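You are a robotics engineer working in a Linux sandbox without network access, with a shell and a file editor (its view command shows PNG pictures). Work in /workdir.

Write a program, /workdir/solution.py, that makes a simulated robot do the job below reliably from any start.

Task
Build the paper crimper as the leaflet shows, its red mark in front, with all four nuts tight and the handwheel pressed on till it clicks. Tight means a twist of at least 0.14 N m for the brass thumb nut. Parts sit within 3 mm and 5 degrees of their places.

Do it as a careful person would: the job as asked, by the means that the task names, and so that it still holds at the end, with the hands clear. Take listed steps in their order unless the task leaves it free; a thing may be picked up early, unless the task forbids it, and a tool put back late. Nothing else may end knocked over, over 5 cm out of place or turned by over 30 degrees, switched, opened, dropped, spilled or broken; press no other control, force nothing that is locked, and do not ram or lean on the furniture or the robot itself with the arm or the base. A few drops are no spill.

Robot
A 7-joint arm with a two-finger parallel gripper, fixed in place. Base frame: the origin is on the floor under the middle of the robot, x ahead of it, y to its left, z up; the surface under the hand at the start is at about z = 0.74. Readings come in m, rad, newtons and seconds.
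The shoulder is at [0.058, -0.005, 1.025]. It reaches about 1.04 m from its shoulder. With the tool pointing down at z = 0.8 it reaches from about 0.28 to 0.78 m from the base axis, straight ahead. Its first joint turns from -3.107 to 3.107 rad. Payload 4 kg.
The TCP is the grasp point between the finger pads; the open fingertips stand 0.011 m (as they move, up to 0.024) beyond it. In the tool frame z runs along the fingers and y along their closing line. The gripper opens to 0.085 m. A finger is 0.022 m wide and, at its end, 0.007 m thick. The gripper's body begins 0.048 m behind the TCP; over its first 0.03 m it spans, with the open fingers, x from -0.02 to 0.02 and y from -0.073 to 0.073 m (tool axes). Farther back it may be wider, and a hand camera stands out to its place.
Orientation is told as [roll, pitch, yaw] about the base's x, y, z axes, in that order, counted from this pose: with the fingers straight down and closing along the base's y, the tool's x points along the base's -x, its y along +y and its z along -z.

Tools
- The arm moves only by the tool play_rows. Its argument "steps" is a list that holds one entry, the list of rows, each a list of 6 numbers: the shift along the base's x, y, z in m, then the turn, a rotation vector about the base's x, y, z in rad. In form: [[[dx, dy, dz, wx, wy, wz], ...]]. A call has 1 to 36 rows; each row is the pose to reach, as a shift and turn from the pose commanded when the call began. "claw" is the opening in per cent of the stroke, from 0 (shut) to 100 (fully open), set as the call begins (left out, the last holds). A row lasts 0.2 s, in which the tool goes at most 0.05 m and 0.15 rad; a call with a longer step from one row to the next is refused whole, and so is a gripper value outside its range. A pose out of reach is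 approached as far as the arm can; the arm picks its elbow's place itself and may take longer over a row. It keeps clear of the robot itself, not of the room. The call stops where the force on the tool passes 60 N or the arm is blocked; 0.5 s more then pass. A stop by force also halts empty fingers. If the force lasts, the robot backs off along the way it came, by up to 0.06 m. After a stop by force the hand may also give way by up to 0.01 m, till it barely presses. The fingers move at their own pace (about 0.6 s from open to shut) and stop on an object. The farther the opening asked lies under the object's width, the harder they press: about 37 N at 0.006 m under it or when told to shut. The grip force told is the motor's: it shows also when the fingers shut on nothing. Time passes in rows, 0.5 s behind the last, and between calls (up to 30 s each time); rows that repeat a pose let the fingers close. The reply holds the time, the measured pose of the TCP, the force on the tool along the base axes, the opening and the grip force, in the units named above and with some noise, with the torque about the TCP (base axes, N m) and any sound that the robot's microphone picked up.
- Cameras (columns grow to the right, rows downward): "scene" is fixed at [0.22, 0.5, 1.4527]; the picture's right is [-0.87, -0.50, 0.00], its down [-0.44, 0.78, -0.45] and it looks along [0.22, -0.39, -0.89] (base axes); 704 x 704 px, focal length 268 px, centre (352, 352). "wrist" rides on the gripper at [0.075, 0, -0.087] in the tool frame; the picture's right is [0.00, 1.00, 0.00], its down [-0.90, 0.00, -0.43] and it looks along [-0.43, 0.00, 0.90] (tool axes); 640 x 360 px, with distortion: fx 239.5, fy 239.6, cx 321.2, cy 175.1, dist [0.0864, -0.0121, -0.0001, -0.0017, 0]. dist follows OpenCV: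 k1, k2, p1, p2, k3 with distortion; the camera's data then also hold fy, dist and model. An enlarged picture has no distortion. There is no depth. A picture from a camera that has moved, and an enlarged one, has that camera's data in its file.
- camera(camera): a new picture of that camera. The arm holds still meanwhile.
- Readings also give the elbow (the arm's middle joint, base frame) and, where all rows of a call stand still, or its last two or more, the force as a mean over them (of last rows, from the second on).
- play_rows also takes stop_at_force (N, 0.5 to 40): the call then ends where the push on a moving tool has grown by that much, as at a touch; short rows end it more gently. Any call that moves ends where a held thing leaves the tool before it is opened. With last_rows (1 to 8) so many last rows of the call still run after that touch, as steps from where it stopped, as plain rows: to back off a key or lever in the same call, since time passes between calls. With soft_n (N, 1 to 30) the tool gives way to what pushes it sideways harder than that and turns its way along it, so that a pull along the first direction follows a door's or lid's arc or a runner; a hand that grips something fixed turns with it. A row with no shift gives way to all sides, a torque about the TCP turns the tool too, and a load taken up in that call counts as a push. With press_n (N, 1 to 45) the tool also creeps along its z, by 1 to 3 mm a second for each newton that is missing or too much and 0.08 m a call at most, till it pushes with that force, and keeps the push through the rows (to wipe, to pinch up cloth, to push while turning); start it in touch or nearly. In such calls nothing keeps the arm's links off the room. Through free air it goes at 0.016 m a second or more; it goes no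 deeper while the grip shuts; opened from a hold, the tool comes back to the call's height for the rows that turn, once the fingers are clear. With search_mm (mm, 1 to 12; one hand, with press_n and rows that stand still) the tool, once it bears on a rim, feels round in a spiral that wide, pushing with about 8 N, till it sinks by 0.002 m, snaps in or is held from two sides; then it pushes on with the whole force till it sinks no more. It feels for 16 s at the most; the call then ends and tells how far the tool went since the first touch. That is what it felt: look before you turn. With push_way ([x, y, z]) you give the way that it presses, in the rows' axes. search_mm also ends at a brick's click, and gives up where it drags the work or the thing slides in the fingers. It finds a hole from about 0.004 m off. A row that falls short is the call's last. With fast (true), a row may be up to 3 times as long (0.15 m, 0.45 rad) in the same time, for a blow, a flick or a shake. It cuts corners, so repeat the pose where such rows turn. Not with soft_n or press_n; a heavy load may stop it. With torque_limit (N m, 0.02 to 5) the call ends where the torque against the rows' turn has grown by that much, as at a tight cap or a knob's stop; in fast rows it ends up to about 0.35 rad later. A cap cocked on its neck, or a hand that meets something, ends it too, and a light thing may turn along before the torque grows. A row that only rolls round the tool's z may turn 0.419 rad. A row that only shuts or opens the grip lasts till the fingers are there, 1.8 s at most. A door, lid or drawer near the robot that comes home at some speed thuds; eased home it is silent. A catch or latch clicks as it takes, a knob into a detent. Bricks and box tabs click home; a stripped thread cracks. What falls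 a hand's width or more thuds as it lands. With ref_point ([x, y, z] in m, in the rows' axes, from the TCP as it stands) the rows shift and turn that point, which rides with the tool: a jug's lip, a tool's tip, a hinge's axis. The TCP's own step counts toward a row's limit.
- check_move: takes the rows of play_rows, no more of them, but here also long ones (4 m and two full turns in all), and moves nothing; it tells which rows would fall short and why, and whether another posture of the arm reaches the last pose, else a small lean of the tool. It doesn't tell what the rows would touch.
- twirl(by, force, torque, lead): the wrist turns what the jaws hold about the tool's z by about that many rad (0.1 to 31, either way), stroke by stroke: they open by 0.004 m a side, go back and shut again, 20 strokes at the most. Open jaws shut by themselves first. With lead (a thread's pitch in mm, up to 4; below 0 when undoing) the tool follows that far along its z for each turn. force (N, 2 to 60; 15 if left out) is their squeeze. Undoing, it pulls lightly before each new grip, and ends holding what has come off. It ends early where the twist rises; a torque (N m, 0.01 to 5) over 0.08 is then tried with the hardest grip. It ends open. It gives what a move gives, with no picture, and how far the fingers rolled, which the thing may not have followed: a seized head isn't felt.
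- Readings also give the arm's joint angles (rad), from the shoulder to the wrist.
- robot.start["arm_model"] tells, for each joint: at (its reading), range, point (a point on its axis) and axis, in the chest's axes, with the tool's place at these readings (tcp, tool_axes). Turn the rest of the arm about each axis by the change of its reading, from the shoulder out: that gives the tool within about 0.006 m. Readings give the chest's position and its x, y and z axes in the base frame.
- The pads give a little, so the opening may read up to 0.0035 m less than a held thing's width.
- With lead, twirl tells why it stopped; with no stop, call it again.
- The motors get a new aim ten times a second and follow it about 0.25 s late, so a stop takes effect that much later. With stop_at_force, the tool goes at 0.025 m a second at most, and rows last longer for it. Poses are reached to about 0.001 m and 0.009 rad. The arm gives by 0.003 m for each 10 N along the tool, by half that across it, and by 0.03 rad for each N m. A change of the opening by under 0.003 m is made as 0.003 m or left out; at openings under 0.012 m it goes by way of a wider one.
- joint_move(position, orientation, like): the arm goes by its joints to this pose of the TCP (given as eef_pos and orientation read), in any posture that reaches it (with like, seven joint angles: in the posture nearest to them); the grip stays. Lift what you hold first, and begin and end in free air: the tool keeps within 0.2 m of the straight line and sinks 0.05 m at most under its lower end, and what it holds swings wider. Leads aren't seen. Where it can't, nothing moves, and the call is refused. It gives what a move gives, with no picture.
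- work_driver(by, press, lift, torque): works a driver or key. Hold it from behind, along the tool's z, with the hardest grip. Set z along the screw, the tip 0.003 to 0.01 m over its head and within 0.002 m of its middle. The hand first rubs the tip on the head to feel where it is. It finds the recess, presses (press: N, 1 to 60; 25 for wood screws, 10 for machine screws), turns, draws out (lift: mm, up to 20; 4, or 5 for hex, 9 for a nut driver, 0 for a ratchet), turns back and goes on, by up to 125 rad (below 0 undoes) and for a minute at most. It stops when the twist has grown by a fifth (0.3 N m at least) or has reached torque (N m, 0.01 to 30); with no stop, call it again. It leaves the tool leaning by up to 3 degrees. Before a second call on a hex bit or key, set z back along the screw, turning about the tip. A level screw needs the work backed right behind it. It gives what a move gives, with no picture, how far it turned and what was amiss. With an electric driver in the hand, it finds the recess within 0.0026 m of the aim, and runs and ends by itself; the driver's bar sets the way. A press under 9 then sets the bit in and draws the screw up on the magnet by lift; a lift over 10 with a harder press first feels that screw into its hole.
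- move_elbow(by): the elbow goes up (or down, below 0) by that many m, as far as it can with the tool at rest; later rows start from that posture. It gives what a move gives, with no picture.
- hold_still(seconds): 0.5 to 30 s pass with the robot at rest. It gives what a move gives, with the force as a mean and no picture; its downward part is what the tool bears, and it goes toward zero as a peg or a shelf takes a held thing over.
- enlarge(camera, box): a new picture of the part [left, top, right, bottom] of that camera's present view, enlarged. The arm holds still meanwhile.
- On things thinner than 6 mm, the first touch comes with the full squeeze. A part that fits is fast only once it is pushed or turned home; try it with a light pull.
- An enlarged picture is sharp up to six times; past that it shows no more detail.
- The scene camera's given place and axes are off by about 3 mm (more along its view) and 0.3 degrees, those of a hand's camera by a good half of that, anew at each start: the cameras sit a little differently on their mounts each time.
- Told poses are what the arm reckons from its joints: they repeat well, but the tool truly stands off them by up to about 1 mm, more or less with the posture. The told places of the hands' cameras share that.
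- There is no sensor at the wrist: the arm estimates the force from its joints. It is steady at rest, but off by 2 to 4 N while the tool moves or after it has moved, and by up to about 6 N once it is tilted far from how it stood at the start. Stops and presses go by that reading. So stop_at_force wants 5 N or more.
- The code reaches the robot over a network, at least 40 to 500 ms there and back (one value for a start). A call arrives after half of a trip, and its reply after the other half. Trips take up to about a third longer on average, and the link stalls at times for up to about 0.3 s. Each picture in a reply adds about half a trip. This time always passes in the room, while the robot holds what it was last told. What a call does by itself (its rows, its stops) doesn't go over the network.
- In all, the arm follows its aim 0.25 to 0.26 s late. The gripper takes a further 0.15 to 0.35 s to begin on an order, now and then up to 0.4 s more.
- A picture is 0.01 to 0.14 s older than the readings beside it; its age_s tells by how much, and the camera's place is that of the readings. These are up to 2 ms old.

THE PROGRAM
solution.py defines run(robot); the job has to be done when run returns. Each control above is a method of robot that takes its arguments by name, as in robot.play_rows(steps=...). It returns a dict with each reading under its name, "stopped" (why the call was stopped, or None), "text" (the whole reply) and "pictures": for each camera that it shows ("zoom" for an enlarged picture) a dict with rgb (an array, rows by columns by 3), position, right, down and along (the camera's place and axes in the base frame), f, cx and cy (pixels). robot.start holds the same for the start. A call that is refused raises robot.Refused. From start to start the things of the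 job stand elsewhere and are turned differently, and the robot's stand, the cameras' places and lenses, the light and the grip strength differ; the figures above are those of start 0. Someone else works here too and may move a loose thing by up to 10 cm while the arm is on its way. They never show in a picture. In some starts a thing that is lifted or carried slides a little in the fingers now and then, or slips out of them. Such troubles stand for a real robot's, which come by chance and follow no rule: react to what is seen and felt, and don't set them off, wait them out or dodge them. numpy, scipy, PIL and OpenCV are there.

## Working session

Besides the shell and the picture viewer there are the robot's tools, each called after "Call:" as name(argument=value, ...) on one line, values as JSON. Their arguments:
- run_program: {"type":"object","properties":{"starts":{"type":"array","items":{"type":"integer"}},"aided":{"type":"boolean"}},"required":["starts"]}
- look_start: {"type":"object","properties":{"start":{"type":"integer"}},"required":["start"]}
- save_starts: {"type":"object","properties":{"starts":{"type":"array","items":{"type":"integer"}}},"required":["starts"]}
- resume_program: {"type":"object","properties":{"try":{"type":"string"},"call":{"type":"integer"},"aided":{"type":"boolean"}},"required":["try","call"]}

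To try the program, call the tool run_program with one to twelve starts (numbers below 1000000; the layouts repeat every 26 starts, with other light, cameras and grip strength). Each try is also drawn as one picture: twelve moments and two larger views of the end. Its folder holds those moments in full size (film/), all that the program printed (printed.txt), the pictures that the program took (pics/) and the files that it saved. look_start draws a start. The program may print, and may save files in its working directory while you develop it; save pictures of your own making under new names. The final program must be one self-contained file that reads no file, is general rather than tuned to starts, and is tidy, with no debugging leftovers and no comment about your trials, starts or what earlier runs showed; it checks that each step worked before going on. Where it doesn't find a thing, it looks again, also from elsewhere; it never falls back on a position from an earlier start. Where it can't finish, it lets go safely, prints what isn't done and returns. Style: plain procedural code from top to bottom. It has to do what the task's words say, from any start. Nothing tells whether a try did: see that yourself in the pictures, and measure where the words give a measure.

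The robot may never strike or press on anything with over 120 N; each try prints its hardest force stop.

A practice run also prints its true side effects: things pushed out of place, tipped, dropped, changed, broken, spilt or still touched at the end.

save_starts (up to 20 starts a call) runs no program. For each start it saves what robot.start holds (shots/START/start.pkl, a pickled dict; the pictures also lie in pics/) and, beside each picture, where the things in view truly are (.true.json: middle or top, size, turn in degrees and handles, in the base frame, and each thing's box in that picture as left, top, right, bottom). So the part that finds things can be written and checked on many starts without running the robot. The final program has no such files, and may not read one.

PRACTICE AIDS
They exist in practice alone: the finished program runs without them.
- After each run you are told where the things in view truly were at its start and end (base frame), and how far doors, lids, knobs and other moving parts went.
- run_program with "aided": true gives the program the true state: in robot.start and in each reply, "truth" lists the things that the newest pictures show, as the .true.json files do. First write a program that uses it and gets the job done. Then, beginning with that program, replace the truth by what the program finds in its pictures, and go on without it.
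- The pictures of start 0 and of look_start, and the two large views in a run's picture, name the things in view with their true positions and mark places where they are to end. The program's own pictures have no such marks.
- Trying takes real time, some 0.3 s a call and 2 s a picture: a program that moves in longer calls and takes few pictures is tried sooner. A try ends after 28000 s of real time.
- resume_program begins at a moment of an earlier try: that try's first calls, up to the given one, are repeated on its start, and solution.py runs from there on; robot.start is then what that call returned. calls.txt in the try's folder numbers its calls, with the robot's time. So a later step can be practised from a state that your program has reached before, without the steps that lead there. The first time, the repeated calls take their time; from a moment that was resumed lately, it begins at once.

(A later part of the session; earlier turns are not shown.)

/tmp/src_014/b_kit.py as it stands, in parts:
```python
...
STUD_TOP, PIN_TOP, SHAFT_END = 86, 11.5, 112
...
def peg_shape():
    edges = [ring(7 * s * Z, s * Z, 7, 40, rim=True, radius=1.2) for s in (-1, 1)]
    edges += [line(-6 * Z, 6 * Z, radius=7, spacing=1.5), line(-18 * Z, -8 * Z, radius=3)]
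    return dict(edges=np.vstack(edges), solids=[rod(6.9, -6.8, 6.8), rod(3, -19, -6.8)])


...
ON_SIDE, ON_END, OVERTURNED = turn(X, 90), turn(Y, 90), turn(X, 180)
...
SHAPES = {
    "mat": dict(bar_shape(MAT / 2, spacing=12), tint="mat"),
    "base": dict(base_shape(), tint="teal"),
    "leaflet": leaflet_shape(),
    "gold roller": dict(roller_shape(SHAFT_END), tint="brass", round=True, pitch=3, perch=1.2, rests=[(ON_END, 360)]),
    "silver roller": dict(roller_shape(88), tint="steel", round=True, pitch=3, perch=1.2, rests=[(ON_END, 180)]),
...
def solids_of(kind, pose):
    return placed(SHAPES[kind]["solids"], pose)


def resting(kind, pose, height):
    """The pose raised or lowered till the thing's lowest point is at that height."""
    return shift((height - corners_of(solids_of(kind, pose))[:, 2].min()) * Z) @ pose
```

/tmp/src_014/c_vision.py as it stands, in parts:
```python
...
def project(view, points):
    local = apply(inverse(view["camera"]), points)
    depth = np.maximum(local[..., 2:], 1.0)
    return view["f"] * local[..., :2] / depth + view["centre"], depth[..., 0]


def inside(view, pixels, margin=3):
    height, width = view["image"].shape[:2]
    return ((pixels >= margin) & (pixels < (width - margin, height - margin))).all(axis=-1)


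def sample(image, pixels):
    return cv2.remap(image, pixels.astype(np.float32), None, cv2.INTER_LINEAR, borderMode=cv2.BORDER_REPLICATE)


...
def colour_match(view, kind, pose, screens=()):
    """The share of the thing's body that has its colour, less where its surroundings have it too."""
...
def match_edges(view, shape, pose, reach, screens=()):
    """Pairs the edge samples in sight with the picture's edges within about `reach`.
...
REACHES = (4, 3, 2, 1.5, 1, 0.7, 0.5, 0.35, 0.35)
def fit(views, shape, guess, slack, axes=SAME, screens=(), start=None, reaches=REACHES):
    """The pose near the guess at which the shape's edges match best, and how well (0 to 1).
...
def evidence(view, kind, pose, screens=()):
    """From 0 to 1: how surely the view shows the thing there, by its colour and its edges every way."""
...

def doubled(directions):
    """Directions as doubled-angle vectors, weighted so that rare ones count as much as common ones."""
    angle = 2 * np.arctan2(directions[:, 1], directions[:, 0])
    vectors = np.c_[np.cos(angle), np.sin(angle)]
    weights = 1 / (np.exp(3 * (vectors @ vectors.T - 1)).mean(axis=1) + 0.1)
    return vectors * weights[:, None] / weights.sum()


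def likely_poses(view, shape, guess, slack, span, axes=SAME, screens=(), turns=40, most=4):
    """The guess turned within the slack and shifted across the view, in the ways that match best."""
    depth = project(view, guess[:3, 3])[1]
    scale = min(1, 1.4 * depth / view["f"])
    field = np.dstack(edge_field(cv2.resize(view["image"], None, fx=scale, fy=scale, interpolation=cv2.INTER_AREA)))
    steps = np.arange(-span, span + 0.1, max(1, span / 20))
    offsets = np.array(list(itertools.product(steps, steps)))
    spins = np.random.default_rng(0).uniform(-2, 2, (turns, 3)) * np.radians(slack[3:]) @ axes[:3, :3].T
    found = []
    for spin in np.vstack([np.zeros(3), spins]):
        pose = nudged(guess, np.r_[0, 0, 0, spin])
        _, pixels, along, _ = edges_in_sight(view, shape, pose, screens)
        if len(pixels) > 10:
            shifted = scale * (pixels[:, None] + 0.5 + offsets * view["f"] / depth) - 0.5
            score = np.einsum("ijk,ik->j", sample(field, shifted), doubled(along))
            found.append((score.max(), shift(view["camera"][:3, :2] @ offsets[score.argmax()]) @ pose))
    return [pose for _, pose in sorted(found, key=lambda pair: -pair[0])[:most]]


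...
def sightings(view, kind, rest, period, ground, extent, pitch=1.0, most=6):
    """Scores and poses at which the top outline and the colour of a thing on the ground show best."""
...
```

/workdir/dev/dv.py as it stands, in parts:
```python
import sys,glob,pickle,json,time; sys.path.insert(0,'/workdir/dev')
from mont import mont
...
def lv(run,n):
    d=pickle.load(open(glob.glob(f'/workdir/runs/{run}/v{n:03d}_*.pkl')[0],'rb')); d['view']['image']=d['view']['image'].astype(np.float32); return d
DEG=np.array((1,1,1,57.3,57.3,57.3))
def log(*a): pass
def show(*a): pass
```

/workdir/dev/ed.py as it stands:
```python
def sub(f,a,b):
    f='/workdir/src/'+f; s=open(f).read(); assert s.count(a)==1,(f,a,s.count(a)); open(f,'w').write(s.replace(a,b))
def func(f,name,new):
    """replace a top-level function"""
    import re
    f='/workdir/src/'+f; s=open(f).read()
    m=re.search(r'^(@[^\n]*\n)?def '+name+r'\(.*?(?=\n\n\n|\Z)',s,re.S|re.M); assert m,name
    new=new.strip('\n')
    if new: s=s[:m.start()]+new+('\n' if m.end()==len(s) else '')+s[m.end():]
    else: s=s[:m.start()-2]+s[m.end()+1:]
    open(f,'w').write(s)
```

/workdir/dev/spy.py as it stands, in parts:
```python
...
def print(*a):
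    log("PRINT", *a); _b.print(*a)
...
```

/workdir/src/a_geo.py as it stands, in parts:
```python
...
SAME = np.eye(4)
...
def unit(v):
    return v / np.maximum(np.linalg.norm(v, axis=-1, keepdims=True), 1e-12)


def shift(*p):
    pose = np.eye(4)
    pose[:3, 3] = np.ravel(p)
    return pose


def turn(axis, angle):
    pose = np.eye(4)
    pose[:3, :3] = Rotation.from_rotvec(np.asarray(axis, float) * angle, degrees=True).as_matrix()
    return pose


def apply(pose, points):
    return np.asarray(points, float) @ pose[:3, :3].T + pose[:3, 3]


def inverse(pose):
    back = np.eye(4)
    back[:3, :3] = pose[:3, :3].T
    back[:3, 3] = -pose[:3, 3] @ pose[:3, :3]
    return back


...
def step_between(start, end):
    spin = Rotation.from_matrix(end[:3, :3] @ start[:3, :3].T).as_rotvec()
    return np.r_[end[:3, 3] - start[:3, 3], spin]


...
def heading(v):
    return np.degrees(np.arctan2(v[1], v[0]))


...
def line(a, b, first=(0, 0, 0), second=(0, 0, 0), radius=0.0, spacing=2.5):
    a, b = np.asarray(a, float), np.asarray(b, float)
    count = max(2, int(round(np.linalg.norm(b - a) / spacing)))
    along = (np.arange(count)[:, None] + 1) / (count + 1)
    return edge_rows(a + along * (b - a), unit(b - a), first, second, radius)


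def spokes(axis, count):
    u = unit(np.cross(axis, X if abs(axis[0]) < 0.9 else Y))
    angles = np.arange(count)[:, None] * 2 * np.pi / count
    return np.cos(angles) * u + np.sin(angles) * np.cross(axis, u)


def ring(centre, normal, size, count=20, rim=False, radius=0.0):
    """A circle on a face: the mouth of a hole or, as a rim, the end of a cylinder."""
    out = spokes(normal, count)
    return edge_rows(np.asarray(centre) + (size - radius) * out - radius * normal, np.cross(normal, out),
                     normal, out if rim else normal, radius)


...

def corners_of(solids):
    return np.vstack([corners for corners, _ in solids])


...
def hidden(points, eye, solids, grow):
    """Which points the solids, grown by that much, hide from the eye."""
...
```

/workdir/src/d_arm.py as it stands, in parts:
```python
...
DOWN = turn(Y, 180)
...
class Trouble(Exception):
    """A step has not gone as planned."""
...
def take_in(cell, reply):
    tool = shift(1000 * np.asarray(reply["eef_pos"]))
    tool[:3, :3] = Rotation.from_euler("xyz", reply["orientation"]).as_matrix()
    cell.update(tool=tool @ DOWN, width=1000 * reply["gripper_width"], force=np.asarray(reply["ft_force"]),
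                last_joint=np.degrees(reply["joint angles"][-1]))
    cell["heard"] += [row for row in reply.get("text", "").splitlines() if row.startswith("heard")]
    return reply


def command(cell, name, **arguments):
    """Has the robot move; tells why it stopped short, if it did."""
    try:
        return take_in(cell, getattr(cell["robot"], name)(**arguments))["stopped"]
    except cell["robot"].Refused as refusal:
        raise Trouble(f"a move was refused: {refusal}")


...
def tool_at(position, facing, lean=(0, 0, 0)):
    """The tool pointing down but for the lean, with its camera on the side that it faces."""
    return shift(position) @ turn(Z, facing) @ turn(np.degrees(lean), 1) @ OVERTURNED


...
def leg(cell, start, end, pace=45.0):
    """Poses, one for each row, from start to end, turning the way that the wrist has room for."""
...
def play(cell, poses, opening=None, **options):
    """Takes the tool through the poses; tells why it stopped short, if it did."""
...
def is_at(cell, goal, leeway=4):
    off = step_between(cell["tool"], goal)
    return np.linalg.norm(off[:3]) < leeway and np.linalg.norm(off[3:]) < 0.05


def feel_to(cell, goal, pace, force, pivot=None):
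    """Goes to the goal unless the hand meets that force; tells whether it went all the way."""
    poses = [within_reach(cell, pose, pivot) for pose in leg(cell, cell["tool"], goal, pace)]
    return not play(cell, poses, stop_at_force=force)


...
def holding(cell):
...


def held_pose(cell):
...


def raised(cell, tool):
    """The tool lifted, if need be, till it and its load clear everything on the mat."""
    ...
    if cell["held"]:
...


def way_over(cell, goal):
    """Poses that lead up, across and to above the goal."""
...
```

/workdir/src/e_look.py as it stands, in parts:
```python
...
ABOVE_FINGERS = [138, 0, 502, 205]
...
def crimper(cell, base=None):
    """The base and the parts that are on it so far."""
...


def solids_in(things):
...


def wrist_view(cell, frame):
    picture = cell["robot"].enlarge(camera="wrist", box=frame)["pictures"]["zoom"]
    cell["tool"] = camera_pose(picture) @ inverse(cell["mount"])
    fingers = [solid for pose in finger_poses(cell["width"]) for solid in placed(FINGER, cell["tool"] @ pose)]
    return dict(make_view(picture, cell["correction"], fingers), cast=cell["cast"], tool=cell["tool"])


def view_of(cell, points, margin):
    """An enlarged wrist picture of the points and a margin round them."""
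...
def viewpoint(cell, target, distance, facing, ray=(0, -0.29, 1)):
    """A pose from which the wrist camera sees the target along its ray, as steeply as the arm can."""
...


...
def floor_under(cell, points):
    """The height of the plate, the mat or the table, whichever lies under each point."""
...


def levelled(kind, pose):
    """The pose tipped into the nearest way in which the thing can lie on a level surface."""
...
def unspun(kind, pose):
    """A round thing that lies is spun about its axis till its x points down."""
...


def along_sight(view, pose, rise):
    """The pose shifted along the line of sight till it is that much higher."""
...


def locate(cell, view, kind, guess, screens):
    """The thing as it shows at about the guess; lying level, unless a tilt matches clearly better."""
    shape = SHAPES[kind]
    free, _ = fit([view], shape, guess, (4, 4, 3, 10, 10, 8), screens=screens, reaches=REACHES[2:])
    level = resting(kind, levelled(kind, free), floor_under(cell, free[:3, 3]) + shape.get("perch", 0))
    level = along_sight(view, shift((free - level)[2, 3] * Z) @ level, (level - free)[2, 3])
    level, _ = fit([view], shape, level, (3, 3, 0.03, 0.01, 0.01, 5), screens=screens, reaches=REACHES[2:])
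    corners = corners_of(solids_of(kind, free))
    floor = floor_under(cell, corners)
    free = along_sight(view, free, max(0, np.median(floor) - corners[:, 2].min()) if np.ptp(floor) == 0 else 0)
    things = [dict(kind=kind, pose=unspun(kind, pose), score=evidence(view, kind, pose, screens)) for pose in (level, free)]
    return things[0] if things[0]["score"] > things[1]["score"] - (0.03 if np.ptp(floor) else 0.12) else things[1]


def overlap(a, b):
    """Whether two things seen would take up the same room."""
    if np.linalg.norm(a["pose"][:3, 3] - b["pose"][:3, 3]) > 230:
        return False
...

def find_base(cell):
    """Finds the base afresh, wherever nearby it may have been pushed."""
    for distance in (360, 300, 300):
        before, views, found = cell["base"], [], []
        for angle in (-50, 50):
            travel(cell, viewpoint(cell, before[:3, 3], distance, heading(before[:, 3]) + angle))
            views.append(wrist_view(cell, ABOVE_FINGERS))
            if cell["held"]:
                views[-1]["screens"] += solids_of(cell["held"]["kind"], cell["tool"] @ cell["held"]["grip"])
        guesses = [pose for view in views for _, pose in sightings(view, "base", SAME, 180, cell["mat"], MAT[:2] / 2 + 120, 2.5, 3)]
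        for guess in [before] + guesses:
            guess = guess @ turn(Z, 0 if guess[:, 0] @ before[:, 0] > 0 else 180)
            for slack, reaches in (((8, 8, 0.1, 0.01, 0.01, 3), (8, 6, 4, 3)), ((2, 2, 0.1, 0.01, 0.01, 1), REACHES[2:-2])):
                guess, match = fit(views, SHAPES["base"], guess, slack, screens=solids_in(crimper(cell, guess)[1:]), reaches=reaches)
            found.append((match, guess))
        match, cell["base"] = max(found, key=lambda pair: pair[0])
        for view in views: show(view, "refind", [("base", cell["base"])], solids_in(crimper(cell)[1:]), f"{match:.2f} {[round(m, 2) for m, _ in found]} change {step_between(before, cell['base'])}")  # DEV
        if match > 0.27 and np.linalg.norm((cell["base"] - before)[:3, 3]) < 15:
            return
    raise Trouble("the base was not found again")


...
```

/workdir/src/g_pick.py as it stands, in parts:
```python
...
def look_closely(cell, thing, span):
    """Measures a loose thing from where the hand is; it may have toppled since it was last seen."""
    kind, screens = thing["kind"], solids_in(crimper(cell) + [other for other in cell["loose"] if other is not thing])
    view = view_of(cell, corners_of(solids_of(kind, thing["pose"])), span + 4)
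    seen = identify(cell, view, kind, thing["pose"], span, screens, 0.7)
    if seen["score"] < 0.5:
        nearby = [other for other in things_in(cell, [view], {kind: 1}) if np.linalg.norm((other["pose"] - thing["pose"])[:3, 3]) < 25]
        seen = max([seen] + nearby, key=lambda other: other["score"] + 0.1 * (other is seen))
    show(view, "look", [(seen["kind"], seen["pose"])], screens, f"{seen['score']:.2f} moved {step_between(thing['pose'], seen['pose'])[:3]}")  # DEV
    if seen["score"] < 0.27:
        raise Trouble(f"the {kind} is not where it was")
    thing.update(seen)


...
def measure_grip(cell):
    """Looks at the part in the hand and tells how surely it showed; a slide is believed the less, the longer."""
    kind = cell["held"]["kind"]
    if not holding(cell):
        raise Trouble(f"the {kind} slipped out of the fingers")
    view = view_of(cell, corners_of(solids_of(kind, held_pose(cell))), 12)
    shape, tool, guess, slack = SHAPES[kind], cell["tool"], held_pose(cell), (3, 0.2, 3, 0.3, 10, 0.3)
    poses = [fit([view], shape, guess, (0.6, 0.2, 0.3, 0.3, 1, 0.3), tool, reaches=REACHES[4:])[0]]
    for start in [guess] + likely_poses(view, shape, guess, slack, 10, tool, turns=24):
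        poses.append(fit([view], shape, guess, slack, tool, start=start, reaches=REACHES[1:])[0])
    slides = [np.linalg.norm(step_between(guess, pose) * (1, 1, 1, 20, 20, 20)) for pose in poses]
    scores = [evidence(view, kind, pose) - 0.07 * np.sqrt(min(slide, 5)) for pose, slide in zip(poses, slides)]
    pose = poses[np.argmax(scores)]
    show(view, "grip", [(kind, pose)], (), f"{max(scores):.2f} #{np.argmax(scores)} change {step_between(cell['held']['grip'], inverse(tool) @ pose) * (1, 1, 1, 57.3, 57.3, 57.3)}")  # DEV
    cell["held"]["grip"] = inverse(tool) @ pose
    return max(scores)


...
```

View /tmp/a.png

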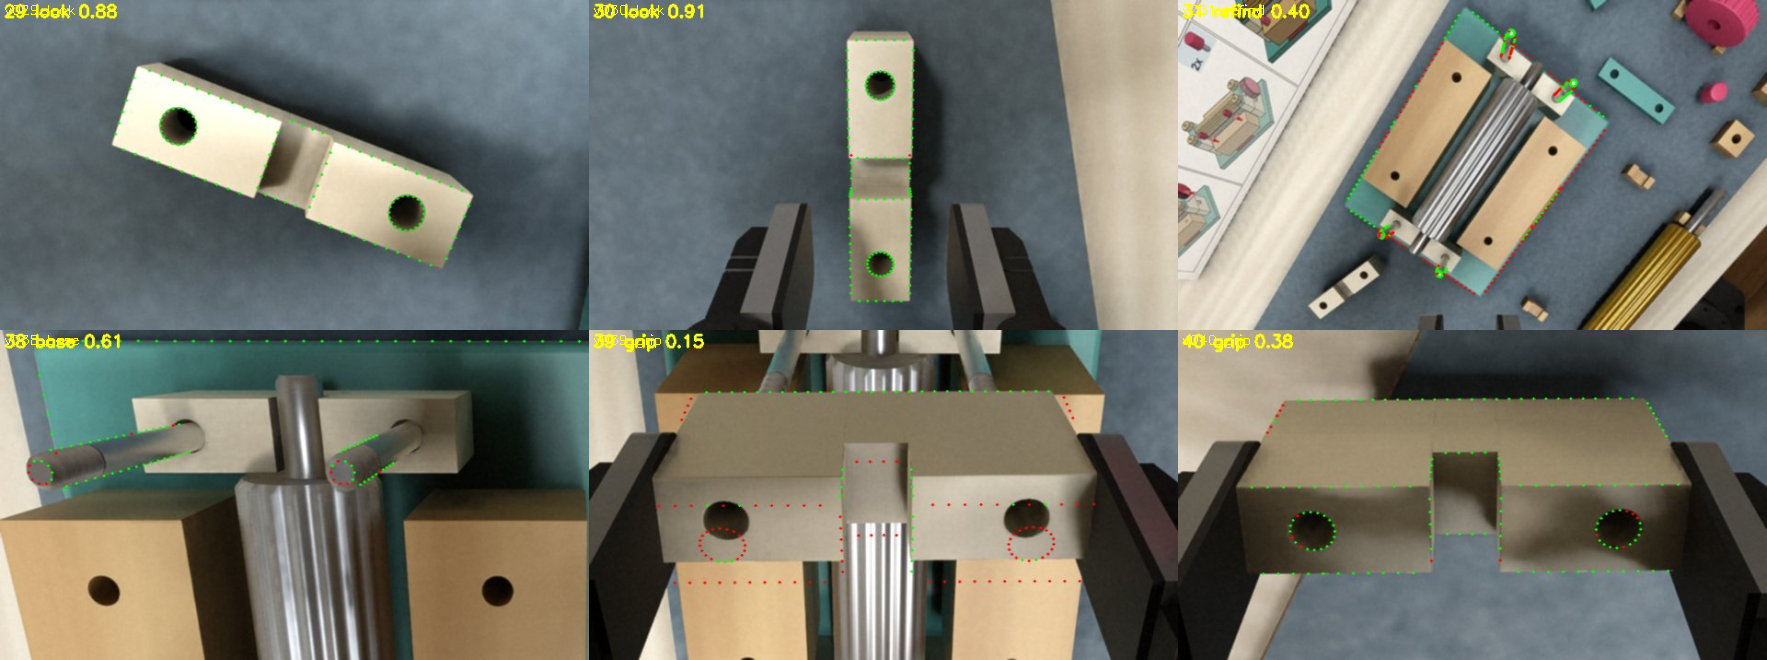

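```bash
cd /workdir; cp -r src /tmp/src_018b; cat > /tmp/e.py <<'E'
import sys; sys.path.insert(0,'/workdir/dev')
from ed import *
# peg: the end of the pin
sub('b_kit.py','''line(-18 * Z, -8 * Z, radius=3)]''','''line(-18 * Z, -8 * Z, radius=3), ring(-19 * Z, -Z, 2.8, 16)]''')
# roller ends
sub('c_vision.py','''def doubled(directions):''','''def shaft_contrast(view, pose, screens):
    """How clearly the far end of the gold roller's longer shaft stands out; middling if it is out of sight."""
    eye, axis = view["camera"][:3, 3], apply(pose, np.arange(92, SHAFT_END - 3, 2)[:, None] * Z)
    pixels = project(view, axis + np.array([-8, -2, 2, 8])[:, None, None] * unit(np.cross(pose[:3, 2], axis - eye)))[0]
    seen = inside(view, pixels).all(axis=0) & ~hidden(axis, eye, view["screens"] + list(screens), 2)
    colours = np.log(sample(view["image"], pixels) + 10)
    contrast = np.linalg.norm(colours[[0, 3]] - colours[1:3].mean(axis=0), axis=2).min(axis=0)
    return np.median(contrast[seen]) if seen.sum() > 3 else 0.11


def right_way_round(view, kind, pose, screens):
    """The pose, turned end for end if it is the gold roller's and the longer shaft shows at the other end."""
    if kind != "gold roller":
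        return pose
    return max((pose, pose @ OVERTURNED), key=lambda option: shaft_contrast(view, option, screens))


def doubled(directions):''')
func('e_look.py','locate','''
def locate(cell, view, kind, guess, screens):
    """The thing as it shows at about the guess; lying level on the floor, unless another pose matches clearly better."""
    shape = SHAPES[kind]
    free, _ = fit([view], shape, guess, (4, 4, 3, 10, 10, 8), screens=screens, reaches=REACHES[2:])
    free = right_way_round(view, kind, free, screens)
    level = resting(kind, levelled(kind, free), floor_under(cell, free[:3, 3]) + shape.get("perch", 0))
    level = along_sight(view, shift((free - level)[2, 3] * Z) @ level, (level - free)[2, 3])
    level, _ = fit([view], shape, level, (3, 3, 0.03, 0.01, 0.01, 5), screens=screens, reaches=REACHES[2:])
    corners = corners_of(solids_of(kind, free))
    floor = floor_under(cell, corners)
    clearance = corners[:, 2].min() - floor.max()
    free = along_sight(view, free, max(0, -clearance) if np.ptp(floor) == 0 else 0)
    things = [dict(kind=kind, pose=unspun(kind, pose), score=evidence(view, kind, pose, screens)) for pose in (level, free)]
    things[1]["score"] -= 0.1 * (clearance > 8)
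    return things[0] if things[0]["score"] > things[1]["score"] - (0.03 if np.ptp(floor) else 0.12) else things[1]
''')
sub('g_pick.py','''    view = view_of(cell, corners_of(solids_of(kind, thing["pose"])), span + 4)
''','''    view = view_of(cell, corners_of(solids_of(kind, thing["pose"]) + solids_of(kind, thing["pose"] @ OVERTURNED)), span + 4)
''')
sub('g_pick.py','''    for start in [guess] + likely_poses(view, shape, guess, slack, 10, tool, turns=24):
''','''    for start in [shift(-sag * Z) @ guess for sag in (0, 4, 8, 12)] + likely_poses(view, shape, guess, slack, 10, tool, turns=24):
''')
# wrist posture
sub('d_arm.py','''                last_joint=np.degrees(reply["joint angles"][-1]))''','''                last_joint=np.degrees(reply["joint angles"][6]), flipped=reply["joint angles"][5] < 0)''')
func('d_arm.py','travel','''
def unwind(cell):
    """Brings the arm back into its plain posture, high above everything."""
    azimuth = heading(cell["tool"][:, 3])
    high = tool_at(apply(turn(Z, azimuth), (480, 0, 1120)), azimuth)
    play(cell, leg(cell, cell["tool"], shift((high - cell["tool"])[:3, 3]) @ cell["tool"]))
    if cell["tool"][2, 3] > high[2, 3] - 40:
        command(cell, "joint_move", position=(high[:3, 3] / 1000).tolist(), like=[np.radians(azimuth), 0.4, 0, 1.3, 0, 1.4, 0],
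                orientation=Rotation.from_matrix((high @ inverse(DOWN))[:3, :3]).as_euler("xyz").tolist())


def travel(cell, goal, opening=None):
    """Goes up, across and, feeling its way, down to the goal."""
    for tries in range(4):
        if tries == 2 or (cell["flipped"] and not cell["held"] and is_at(cell, raised(cell, cell["tool"]))):
            unwind(cell)
        poses = way_over(cell, goal)
        stopped = play(cell, poses, opening)
        if cell["held"] and not holding(cell):
            raise Trouble(f"the {cell['held']['kind']} slipped out of the fingers")
        if is_at(cell, poses[-1]):
            break
    else:
        raise Trouble(f"the hand did not get there ({stopped or 'out of reach'})")
    if poses[-1][2, 3] > goal[2, 3] + 1 and not feel_to(cell, goal, 5, 15) and not is_at(cell, goal):
        raise Trouble("something is in the hand's way")
''')
E
python3 /tmp/e.py; cat > /tmp/t2.py <<'E'
exec(open('/workdir/dev/dv.py').read())
def mg(d):
    view=d['view']; cell=d['cell']; kind=cell['held']['kind']
    shape, tool, guess, slack = SHAPES[kind], cell["tool"], held_pose(cell), (3, 0.2, 3, 0.3, 10, 0.3)
    poses = [fit([view], shape, guess, (0.6, 0.2, 0.3, 0.3, 1, 0.3), tool, reaches=REACHES[4:])[0]]
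    for start in [shift(-sag * Z) @ guess for sag in (0, 4, 8, 12)] + likely_poses(view, shape, guess, slack, 10, tool, turns=24):
        poses.append(fit([view], shape, guess, slack, tool, start=start, reaches=REACHES[1:])[0])
    slides = [np.linalg.norm(step_between(guess, pose) * (1, 1, 1, 20, 20, 20)) for pose in poses]
    scores = [evidence(view, kind, pose) - 0.07 * np.sqrt(min(slide, 5)) for pose, slide in zip(poses, slides)]
    pose = poses[np.argmax(scores)]
    return np.array(scores), step_between(cell['held']['grip'], inverse(tool) @ pose)*DEG
for r,n in [(15,39),(15,40),(4,39),(4,36),(13,56),(13,27),(13,55),(13,106),(10,74),(7,48),(15,9),(15,84),(13,141)]:
    print(r,n,*mg(lv(f'018_start{r}',n)))
E
python3 /tmp/t2.py; W=200 dev/lg.sh 018_start4 "===== upper right" "===== gold"; dev/m.sh 018_start4 3 330 34 35 36 37 38 39
```

```text
15 39 [0.09 0.15 0.52 0.52 0.13 0.1  0.05 0.12 0.12] [-0.69 -0.06  6.81  0.44  0.17 -0.2 ]
15 40 [0.19 0.12 0.38 0.13 0.   0.38 0.38 0.38 0.38] [-0.93 -0.13  4.53  0.25 -7.63 -0.01]
4 39 [ 0.19  0.12 -0.12 -0.15 -0.15  0.12  0.12  0.12  0.13] [-0.12  0.06  0.24 -0.07 -0.68  0.12]
4 36 [0.07 0.08 0.07 0.66 0.66 0.2  0.19 0.66 0.19] [-1.28  0.17 11.62 -0.    4.56  0.02]
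13 56 [0.4  0.41 0.41 0.3  0.23 0.41 0.41 0.41 0.41] [ 0.41 -0.05  0.53 -0.05 -0.12  0.04]
13 27 [0.18 0.42 0.42 0.42 0.39 0.42 0.42 0.42 0.42] [-1.64  0.03  4.07  0.04 -0.74 -0.05]
13 55 [0.28 0.5  0.51 0.5  0.16 0.5  0.5  0.5  0.5 ] [ 0.63  0.01 -0.01  0.02 -3.09 -0.06]
13 106 [0.37 0.43 0.43 0.43 0.42 0.43 0.43 0.41 0.43] [ 0.82 -0.05 -0.07  0.01 -1.54 -0.32]
10 74 [ 0.43  0.42  0.42 -0.02 -0.02  0.42  0.42  0.42  0.42] [-0.14  0.02 -0.14  0.    0.01  0.  ]
7 48 [ 0.47  0.43 -0.09 -0.11 -0.16  0.43  0.43  0.43  0.43] [ 0.18 -0.04  0.12  0.03 -0.76 -0.02]
15 9 [0.2  0.61 0.61 0.29 0.1  0.61 0.61 0.61 0.61] [-1.94 -0.05  3.65 -0.03  0.85  0.03]
15 84 [ 0.19  0.65  0.65  0.65 -0.04  0.65  0.65  0.65  0.65] [-1.   -0.02  4.45  0.02 -0.99  0.  ]
13 141 [0.03 0.55 0.56 0.56 0.03 0.55 0.55 0.55 0.55] [-0.19  0.01  4.06  0.03 -1.58 -0.03]
===== upper right block
v034 look [206.71 709.54 746.24] rpy [90. 0. -126.9] 0.92 moved [-0.24 -0.56 0. ]
plan {'width': 70, 'cost': (6.62), 'gap': 14, 'release': 8, 'direct': False}
v035 look [206.51 709.43 746.25] rpy [90. 0. -127.] 0.68 moved [-0.2 -0.11 0. ]
v036 grip [199.34 502.26 762.31] rpy [85.1 -0.3 89.9] 0.66 #4 change [-1.28 0.17 11.6 0.01 4.53 0.01]
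v037 look [199.71 502.23 754.24] rpy [90. 0. 89.7] 0.86 moved [1.28 0.54 -0.77]
plan {'width': 70, 'cost': (18.77), 'gap': 14, 'release': 8, 'direct': False}
v038 look [199.09 502.26 755.06] rpy [89.7 0. 89.6] 0.85 moved [-0.63 0.03 0.81]
v039 grip [198.84 501.28 781.67] rpy [-0.5 -0.1 60.2] 0.19 #0 change [-0.12 0.06 0.24 -0.07 -0.68 0.12]
v040 look [198.54 502.62 762.24] rpy [-0. 0. 59.8] 0.90 moved [-0.02 0.81 -1.57]
plan {'width': 16, 'cost': (3.40), 'gap': 14, 'release': 8, 'direct': True}
v041 look [197.69 502.21 762.25] rpy [-0. 0. 59.8] 0.83 moved [-0.85 -0.41 0. ]
v042 base [452.47 431.32 760.83] rpy [0. -0. -45.1] 0.57 change [0.12 -0.07 0.13 -0. -0. -0.08]
v043 grip [505.01 377.04 877.71] rpy [0.1 0.2 44.9] 0.65 #4 change [-0.54 0.09 -0.66 0.02 -0.26 0.21]
lined up [-0.58 0.12 55.36]
left 40.16 [0. 0.22 40.17] [-0.6 -5.6 6.8]
left 40.16 [0.08 0.36 40.17] [-5.3 -3.8 14.6]
left 0.24 [-0.4 -0.07 0.24] [-1.3 -1.9 0.8]
v044 check [505.53 378.83 808.09] rpy [-0.3 -0.1 44.7] 0.80 left -0.7 off [0.16 0.68 -0.74 -0.15 -0.29 -0.12] [0.8 0.12 0. 0.15 0.13 0.07 0.13 0.09 0.02 0.06 0.06 -0.01 -0.01 -0.01 0.01 0.01 0.08 0.02
CHECKPOINT 7 call 237
===== gold roller
```

View /tmp/a.png

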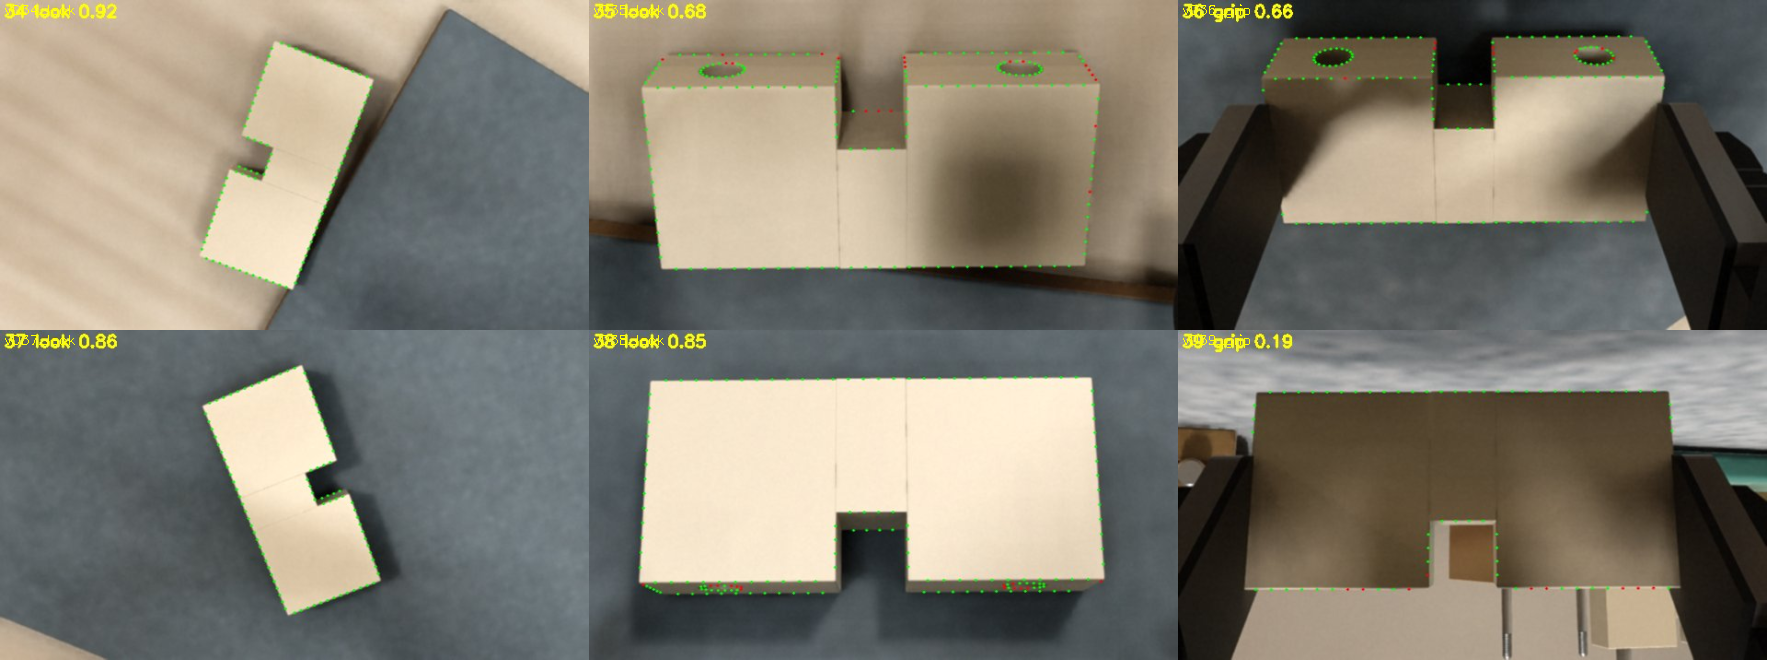

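```bash
cd /workdir; python3 dev/stat.py 018 014 | grep "^left\|^base\|^anchor\|^look\|^refind"; cat > /tmp/e.py <<'E'
import sys; sys.path.insert(0,'/workdir/dev')
from ed import *
func('c_vision.py','evidence','''
def edge_evidence(view, kind, pose, screens=()):
    """From 0 to 1: how well the thing's edges show in the view, whichever way they run."""
    _, ways, _, weight = match_edges(view, SHAPES[kind], pose, 0.5, screens)
    ways = unit(ways @ view["camera"][:3, :2])
    shares = (ways @ spokes(Z, 16)[:8, :2].T) ** 4
    weakest = (weight @ shares / (shares.sum(axis=0) + 1)).min()
    return np.sqrt(weakest * weight.sum() / max(len(weight), 30))


def evidence(view, kind, pose, screens=()):
    """From 0 to 1: how surely the view shows the thing there, by its edges and its colour."""
    return edge_evidence(view, kind, pose, screens) * min(1, colour_match(view, kind, pose, screens) / 0.7)
''')
sub('g_pick.py','(0, 4, 8, 12)','(0, 5, 10)')
sub('g_pick.py','scores = [evidence(view, kind, pose)','scores = [edge_evidence(view, kind, pose)')
E
python3 /tmp/e.py; sed -i 's/(0, 4, 8, 12)/(0,5,10)/; s/\[evidence(/[edge_evidence(/' /tmp/t2.py; python3 /tmp/t2.py
```

```text
anchor handwheel      n= 85 med 0.15 max 0.52 low 0.03(15:152) 0.04(15:156) 0.04(15:160) 0.04(15:182)
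anchor peg            n= 19 med 0.67 max 0.75 low 0.34(13:202) 0.56(8:096) 0.59(11:096) 0.60(13:206)
base   block          n= 82 med 0.72 max 0.82 low 0.17(13:049) 0.46(2:041) 0.49(14:043) 0.50(14:032)
base   cap            n= 28 med 0.62 max 0.76 low 0.44(8:052) 0.46(7:047) 0.47(2:052) 0.47(4:062)
base   feed table     n= 31 med 0.79 max 0.84 low 0.69(14:026) 0.71(2:030) 0.73(10:035) 0.73(8:025)
base   gold roller    n= 14 med 0.56 max 0.69 low 0.33(10:051) 0.37(15:048) 0.42(5:041) 0.51(1:048)
base   handwheel      n= 85 med 0.72 max 0.80 low 0.08(15:135) 0.09(15:185) 0.11(15:155) 0.13(15:159)
base   nut            n= 52 med 0.62 max 0.78 low 0.44(10:085) 0.47(8:057) 0.49(8:075) 0.51(10:067)
base   peg            n= 19 med 0.37 max 0.84 low 0.14(13:201) 0.25(13:212) 0.26(2:093) 0.29(8:095)
base   silver roller  n= 15 med 0.73 max 0.83 low 0.59(14:014) 0.61(2:018) 0.64(10:013) 0.64(11:013)
left   block          n=196 med 5.91 max 72.49 low -1.12(t5) -0.91(t5) -0.64(t5) -0.49(t5)
left   cap            n= 47 med 0.11 max 20.44 low -4.18(13) -2.92(15) -1.24(t5) -1.19(t5)
left   feed table     n= 33 med 0.01 max 11.74 low -5.27(t2) -0.49(t5) -0.42(11) -0.39(t5)
left   gold roller    n= 16 med -0.66 max 20.14 low -1.35(15) -1.33(13) -1.21(11) -0.97(16)
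left   handwheel      n=108 med -4.46 max 11.16 low -5.86(t4) -5.83(t4) -5.81(10) -5.75(10)
left   nut            n= 54 med 6.30 max 14.32 low 5.03(t8) 5.20(t5) 5.32(t5) 5.34(t2)
left   peg            n= 19 med -0.54 max 11.32 low -1.02(16) -1.02(t2) -0.86(13) -0.75(11)
left   silver roller  n= 15 med -0.72 max 0.88 low -1.26(16) -1.21(t2) -1.09(t5) -1.03(t8)
look   block          n=143 med 0.84 max 0.95 low 0.52(8:007) 0.60(5:002) 0.61(13:002) 0.61(13:018)
look   cap            n= 63 med 0.81 max 0.94 low 0.70(16:046) 0.70(4:052) 0.71(8:051) 0.72(8:050)
look   feed table     n= 68 med 0.85 max 0.95 low 0.00(1:018) 0.60(11:023) 0.64(1:030) 0.67(10:034)
look   gold roller    n= 33 med 0.57 max 0.64 low 0.47(8:040) 0.52(1:047) 0.53(4:046) 0.54(10:050)
look   handwheel      n= 60 med 0.56 max 0.77 low 0.39(2:085) 0.39(4:182) 0.40(10:090) 0.40(10:118)
look   nut            n=106 med 0.81 max 0.90 low 0.66(5:062) 0.67(10:084) 0.67(15:088) 0.69(13:175)
look   peg            n= 91 med 0.82 max 0.93 low 0.33(4:110) 0.33(4:201) 0.63(4:117) 0.65(4:116)
look   silver roller  n= 30 med 0.51 max 0.64 low 0.36(3:012) 0.37(13:104) 0.40(14:013) 0.40(2:017)
refind block          n= 22 med 0.66 max 0.71 low 0.37(15:041) 0.37(15:042) 0.39(13:128) 0.39(13:129)
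refind cap            n= 18 med 0.55 max 0.58 low 0.33(3:055) 0.33(3:056) 0.35(15:054) 0.35(15:055)
refind feed table     n=  6 med 0.56 max 0.61 low 0.56(10:019) 0.56(10:020) 0.56(4:022) 0.56(4:023)
refind handwheel      n= 88 med 0.27 max 0.55 low 0.11(15:139) 0.11(15:140) 0.13(15:137) 0.13(15:138)
refind nut            n= 12 med 0.36 max 0.66 low 0.32(3:074) 0.32(3:075) 0.34(3:098) 0.34(3:099)
refind peg            n= 26 med 0.38 max 0.46 low 0.29(13:203) 0.29(13:204) 0.34(8:101) 0.34(8:102)
15 39 [0.09 0.15 0.52 0.52 0.11 0.05 0.12 0.12] [-0.69 -0.06  6.81  0.44  0.17 -0.2 ]
15 40 [0.28 0.23 0.58 0.24 0.58 0.58 0.58 0.58] [-0.93 -0.13  4.53  0.25 -7.63 -0.01]
4 39 [ 0.69  0.72  0.02 -0.07  0.72  0.72  0.72  0.72] [-0.6   0.05  1.7  -0.04  2.36  0.13]
4 36 [0.07 0.09 0.13 0.66 0.2  0.19 0.66 0.19] [-1.28  0.17 11.6   0.01  4.53  0.01]
13 56 [0.65 0.67 0.67 0.29 0.67 0.67 0.67 0.67] [ 0.41 -0.05  0.53 -0.05 -0.12  0.04]
13 27 [0.24 0.6  0.6  0.6  0.6  0.6  0.6  0.6 ] [-1.64  0.03  4.07  0.04 -0.74 -0.05]
13 55 [0.29 0.69 0.71 0.23 0.69 0.69 0.69 0.69] [ 0.63  0.01 -0.01  0.02 -3.09 -0.06]
13 106 [0.57 0.63 0.63 0.63 0.63 0.63 0.6  0.63] [ 0.78 -0.08  0.23  0.01 -1.24 -0.29]
10 74 [0.7  0.71 0.71 0.04 0.71 0.71 0.71 0.71] [ 0.13  0.03 -0.49  0.   -1.9   0.  ]
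7 48 [ 0.49  0.45 -0.06 -0.03  0.45  0.45  0.45  0.45] [ 0.18 -0.04  0.12  0.03 -0.76 -0.02]
15 9 [0.2  0.66 0.66 0.1  0.66 0.66 0.66 0.66] [-1.94 -0.05  3.65 -0.03  0.85  0.03]
15 84 [0.19 0.65 0.65 0.65 0.65 0.65 0.65 0.65] [-1.   -0.02  4.45  0.02 -0.99  0.  ]
13 141 [0.03 0.55 0.56 0.08 0.55 0.55 0.55 0.55] [-0.2   0.02  4.08  0.03 -1.59 -0.03]
```

```bash
cd /workdir; cat > /tmp/e.py <<'E'
import sys; sys.path.insert(0,'/workdir/dev')
from ed import *
sub('c_vision.py','''    depth = project(view, guess[:3, 3])[1]
    scale = min(1, 1.4 * depth / view["f"])
''','''    depth, pitch = project(view, guess[:3, 3])[1], max(1, span / 20)
    scale = min(1, 1.4 * depth / view["f"] / pitch)
''')
sub('c_vision.py','np.arange(-span, span + 0.1, max(1, span / 20))','np.arange(-span, span + 0.1, pitch)')
sub('a_geo.py','''def corners_of(solids):''','''def placed_edges(edges, pose):
    ways = edges[:, 3:12].reshape(-1, 3) @ pose[:3, :3].T
    return np.c_[apply(pose, edges[:, :3]), ways.reshape(-1, 9), edges[:, 12]]


def corners_of(solids):''')
sub('e_look.py','''def wrist_view(cell, frame):''','''def shape_of(things):
    return dict(edges=np.vstack([placed_edges(SHAPES[thing["kind"]]["edges"], thing["pose"]) for thing in things]),
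                solids=solids_in(things))


def wrist_view(cell, frame):''')
func('e_look.py','find_base','''
def base_in(cell, views):
    """The base as the views show it at or near its last place, and how well it matches."""
    before, whole, found = cell["base"], shape_of(crimper(cell, SAME)), []
    guesses = [pose for view in views for _, pose in sightings(view, "base", SAME, 180, cell["mat"], MAT[:2] / 2 + 120, 2.5, 3)]
    guesses += [along_sight(view, pose, (before - pose)[2, 3]) for view in views for span in (40, 110)
                for pose in likely_poses(view, whole, before, (0, 0, 0, 0, 0, span / 8), span, turns=20, most=2)]
    for guess in [before] + guesses:
        guess = guess @ turn(Z, 0 if guess[:, 0] @ before[:, 0] > 0 else 180)
        guess, _ = fit(views, whole, guess, (8, 8, 0.1, 0.01, 0.01, 3), reaches=(8, 6, 4, 3, 2))
        found.append(fit(views, SHAPES["base"], guess, (2, 2, 0.1, 0.01, 0.01, 1), screens=solids_in(crimper(cell, guess)[1:]),
                         reaches=REACHES[2:-2]))
    log("base_in", [round(m, 2) for _, m in found])  # DEV
    return max(found, key=lambda pair: pair[1])


def find_base(cell):
    """Finds the base afresh, wherever nearby it may have been pushed."""
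    for distance in (360, 300, 320):
        before, views = cell["base"], []
        for angle in (-50, 50):
            travel(cell, viewpoint(cell, before[:3, 3], distance, heading(before[:, 3]) + angle))
            views.append(wrist_view(cell, ABOVE_FINGERS))
            if cell["held"]:
                views[-1]["screens"] += solids_of(cell["held"]["kind"], held_pose(cell))
        cell["base"], match = base_in(cell, views)
        for view in views: show(view, "refind", [("base", cell["base"])], solids_in(crimper(cell)[1:]), f"{match:.2f} change {step_between(before, cell['base'])}")  # DEV
        if match > 0.21 and np.linalg.norm((cell["base"] - before)[:3, 3]) < 15:
            return
    raise Trouble("the base was not found again")
''')
E
python3 /tmp/e.py; cat > /tmp/t3.py <<'E'
exec(open('/workdir/dev/dv.py').read())
def log(*a): print('    ',*a)
for r,n,off in [(15,137,0),(15,139,0),(15,31,0),(15,31,1),(8,101,0),(8,101,1),(13,203,1),(10,19,1)]:
    a,b=lv(f'018_start{r}',n),lv(f'018_start{r}',n+1); cell=a['cell']; B=cell['base']
    if off: cell['base']=shift(60,-50,0)@B@turn(Z,12)
    t=time.time(); P,m=base_in(cell,[a['view'],b['view']]); print(r,n,off,round(m,2),step_between(B,P)*DEG,round(time.time()-t,1))
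E
python3 /tmp/t3.py
```

```text
     base_in [0.13, 0.31, 0.31, 0.13, 0.19, 0.31, 0.3, 0.31, 0.31]
15 137 0 0.31 [-13.65  14.71  -0.13   0.    -0.    -0.32] 17.1
     base_in [0.15, 0.26, 0.42, 0.2, 0.33, 0.67, 0.66, 0.67, 0.67]
15 139 0 0.67 [-15.23  14.72  -0.04   0.    -0.    -0.09] 15.2
     base_in [0.4, 0.4, 0.4, 0.4, 0.4, 0.4, 0.4, 0.4, 0.4]
15 31 0 0.4 [ 0.02 -0.02 -0.08  0.   -0.   -0.  ] 11.3
     base_in [0.1, 0.11, 0.12, 0.4, 0.4, 0.15, 0.15, 0.14, 0.18]
15 31 1 0.4 [ 0.02 -0.02 -0.08  0.   -0.   -0.  ] 8.8
     base_in [0.35, 0.35, 0.35, 0.35, 0.35, 0.35, 0.35, 0.35, 0.35]
8 101 0 0.35 [-0.24 -0.31 -0.16  0.   -0.    0.05] 17.5
     base_in [0.08, 0.17, 0.09, 0.14, 0.16, 0.17, 0.17, 0.17, 0.17]
8 101 1 0.17 [ 17.26 -16.91  -0.03  -0.    -0.     1.15] 14.3
     base_in [0.08, 0.11, 0.16, 0.25, 0.3, 0.14, 0.17, 0.12, 0.13]
13 203 1 0.3 [-9.62 11.94  0.02  0.   -0.    0.98] 14.4
     base_in [0.06, 0.56, 0.11, 0.56, 0.11, 0.08, 0.08, 0.13, 0.15, 0.24, 0.23, 0.09, 0.12]
10 19 1 0.56 [ 0.01 -0.    0.04 -0.    0.   -0.  ] 7.6
```

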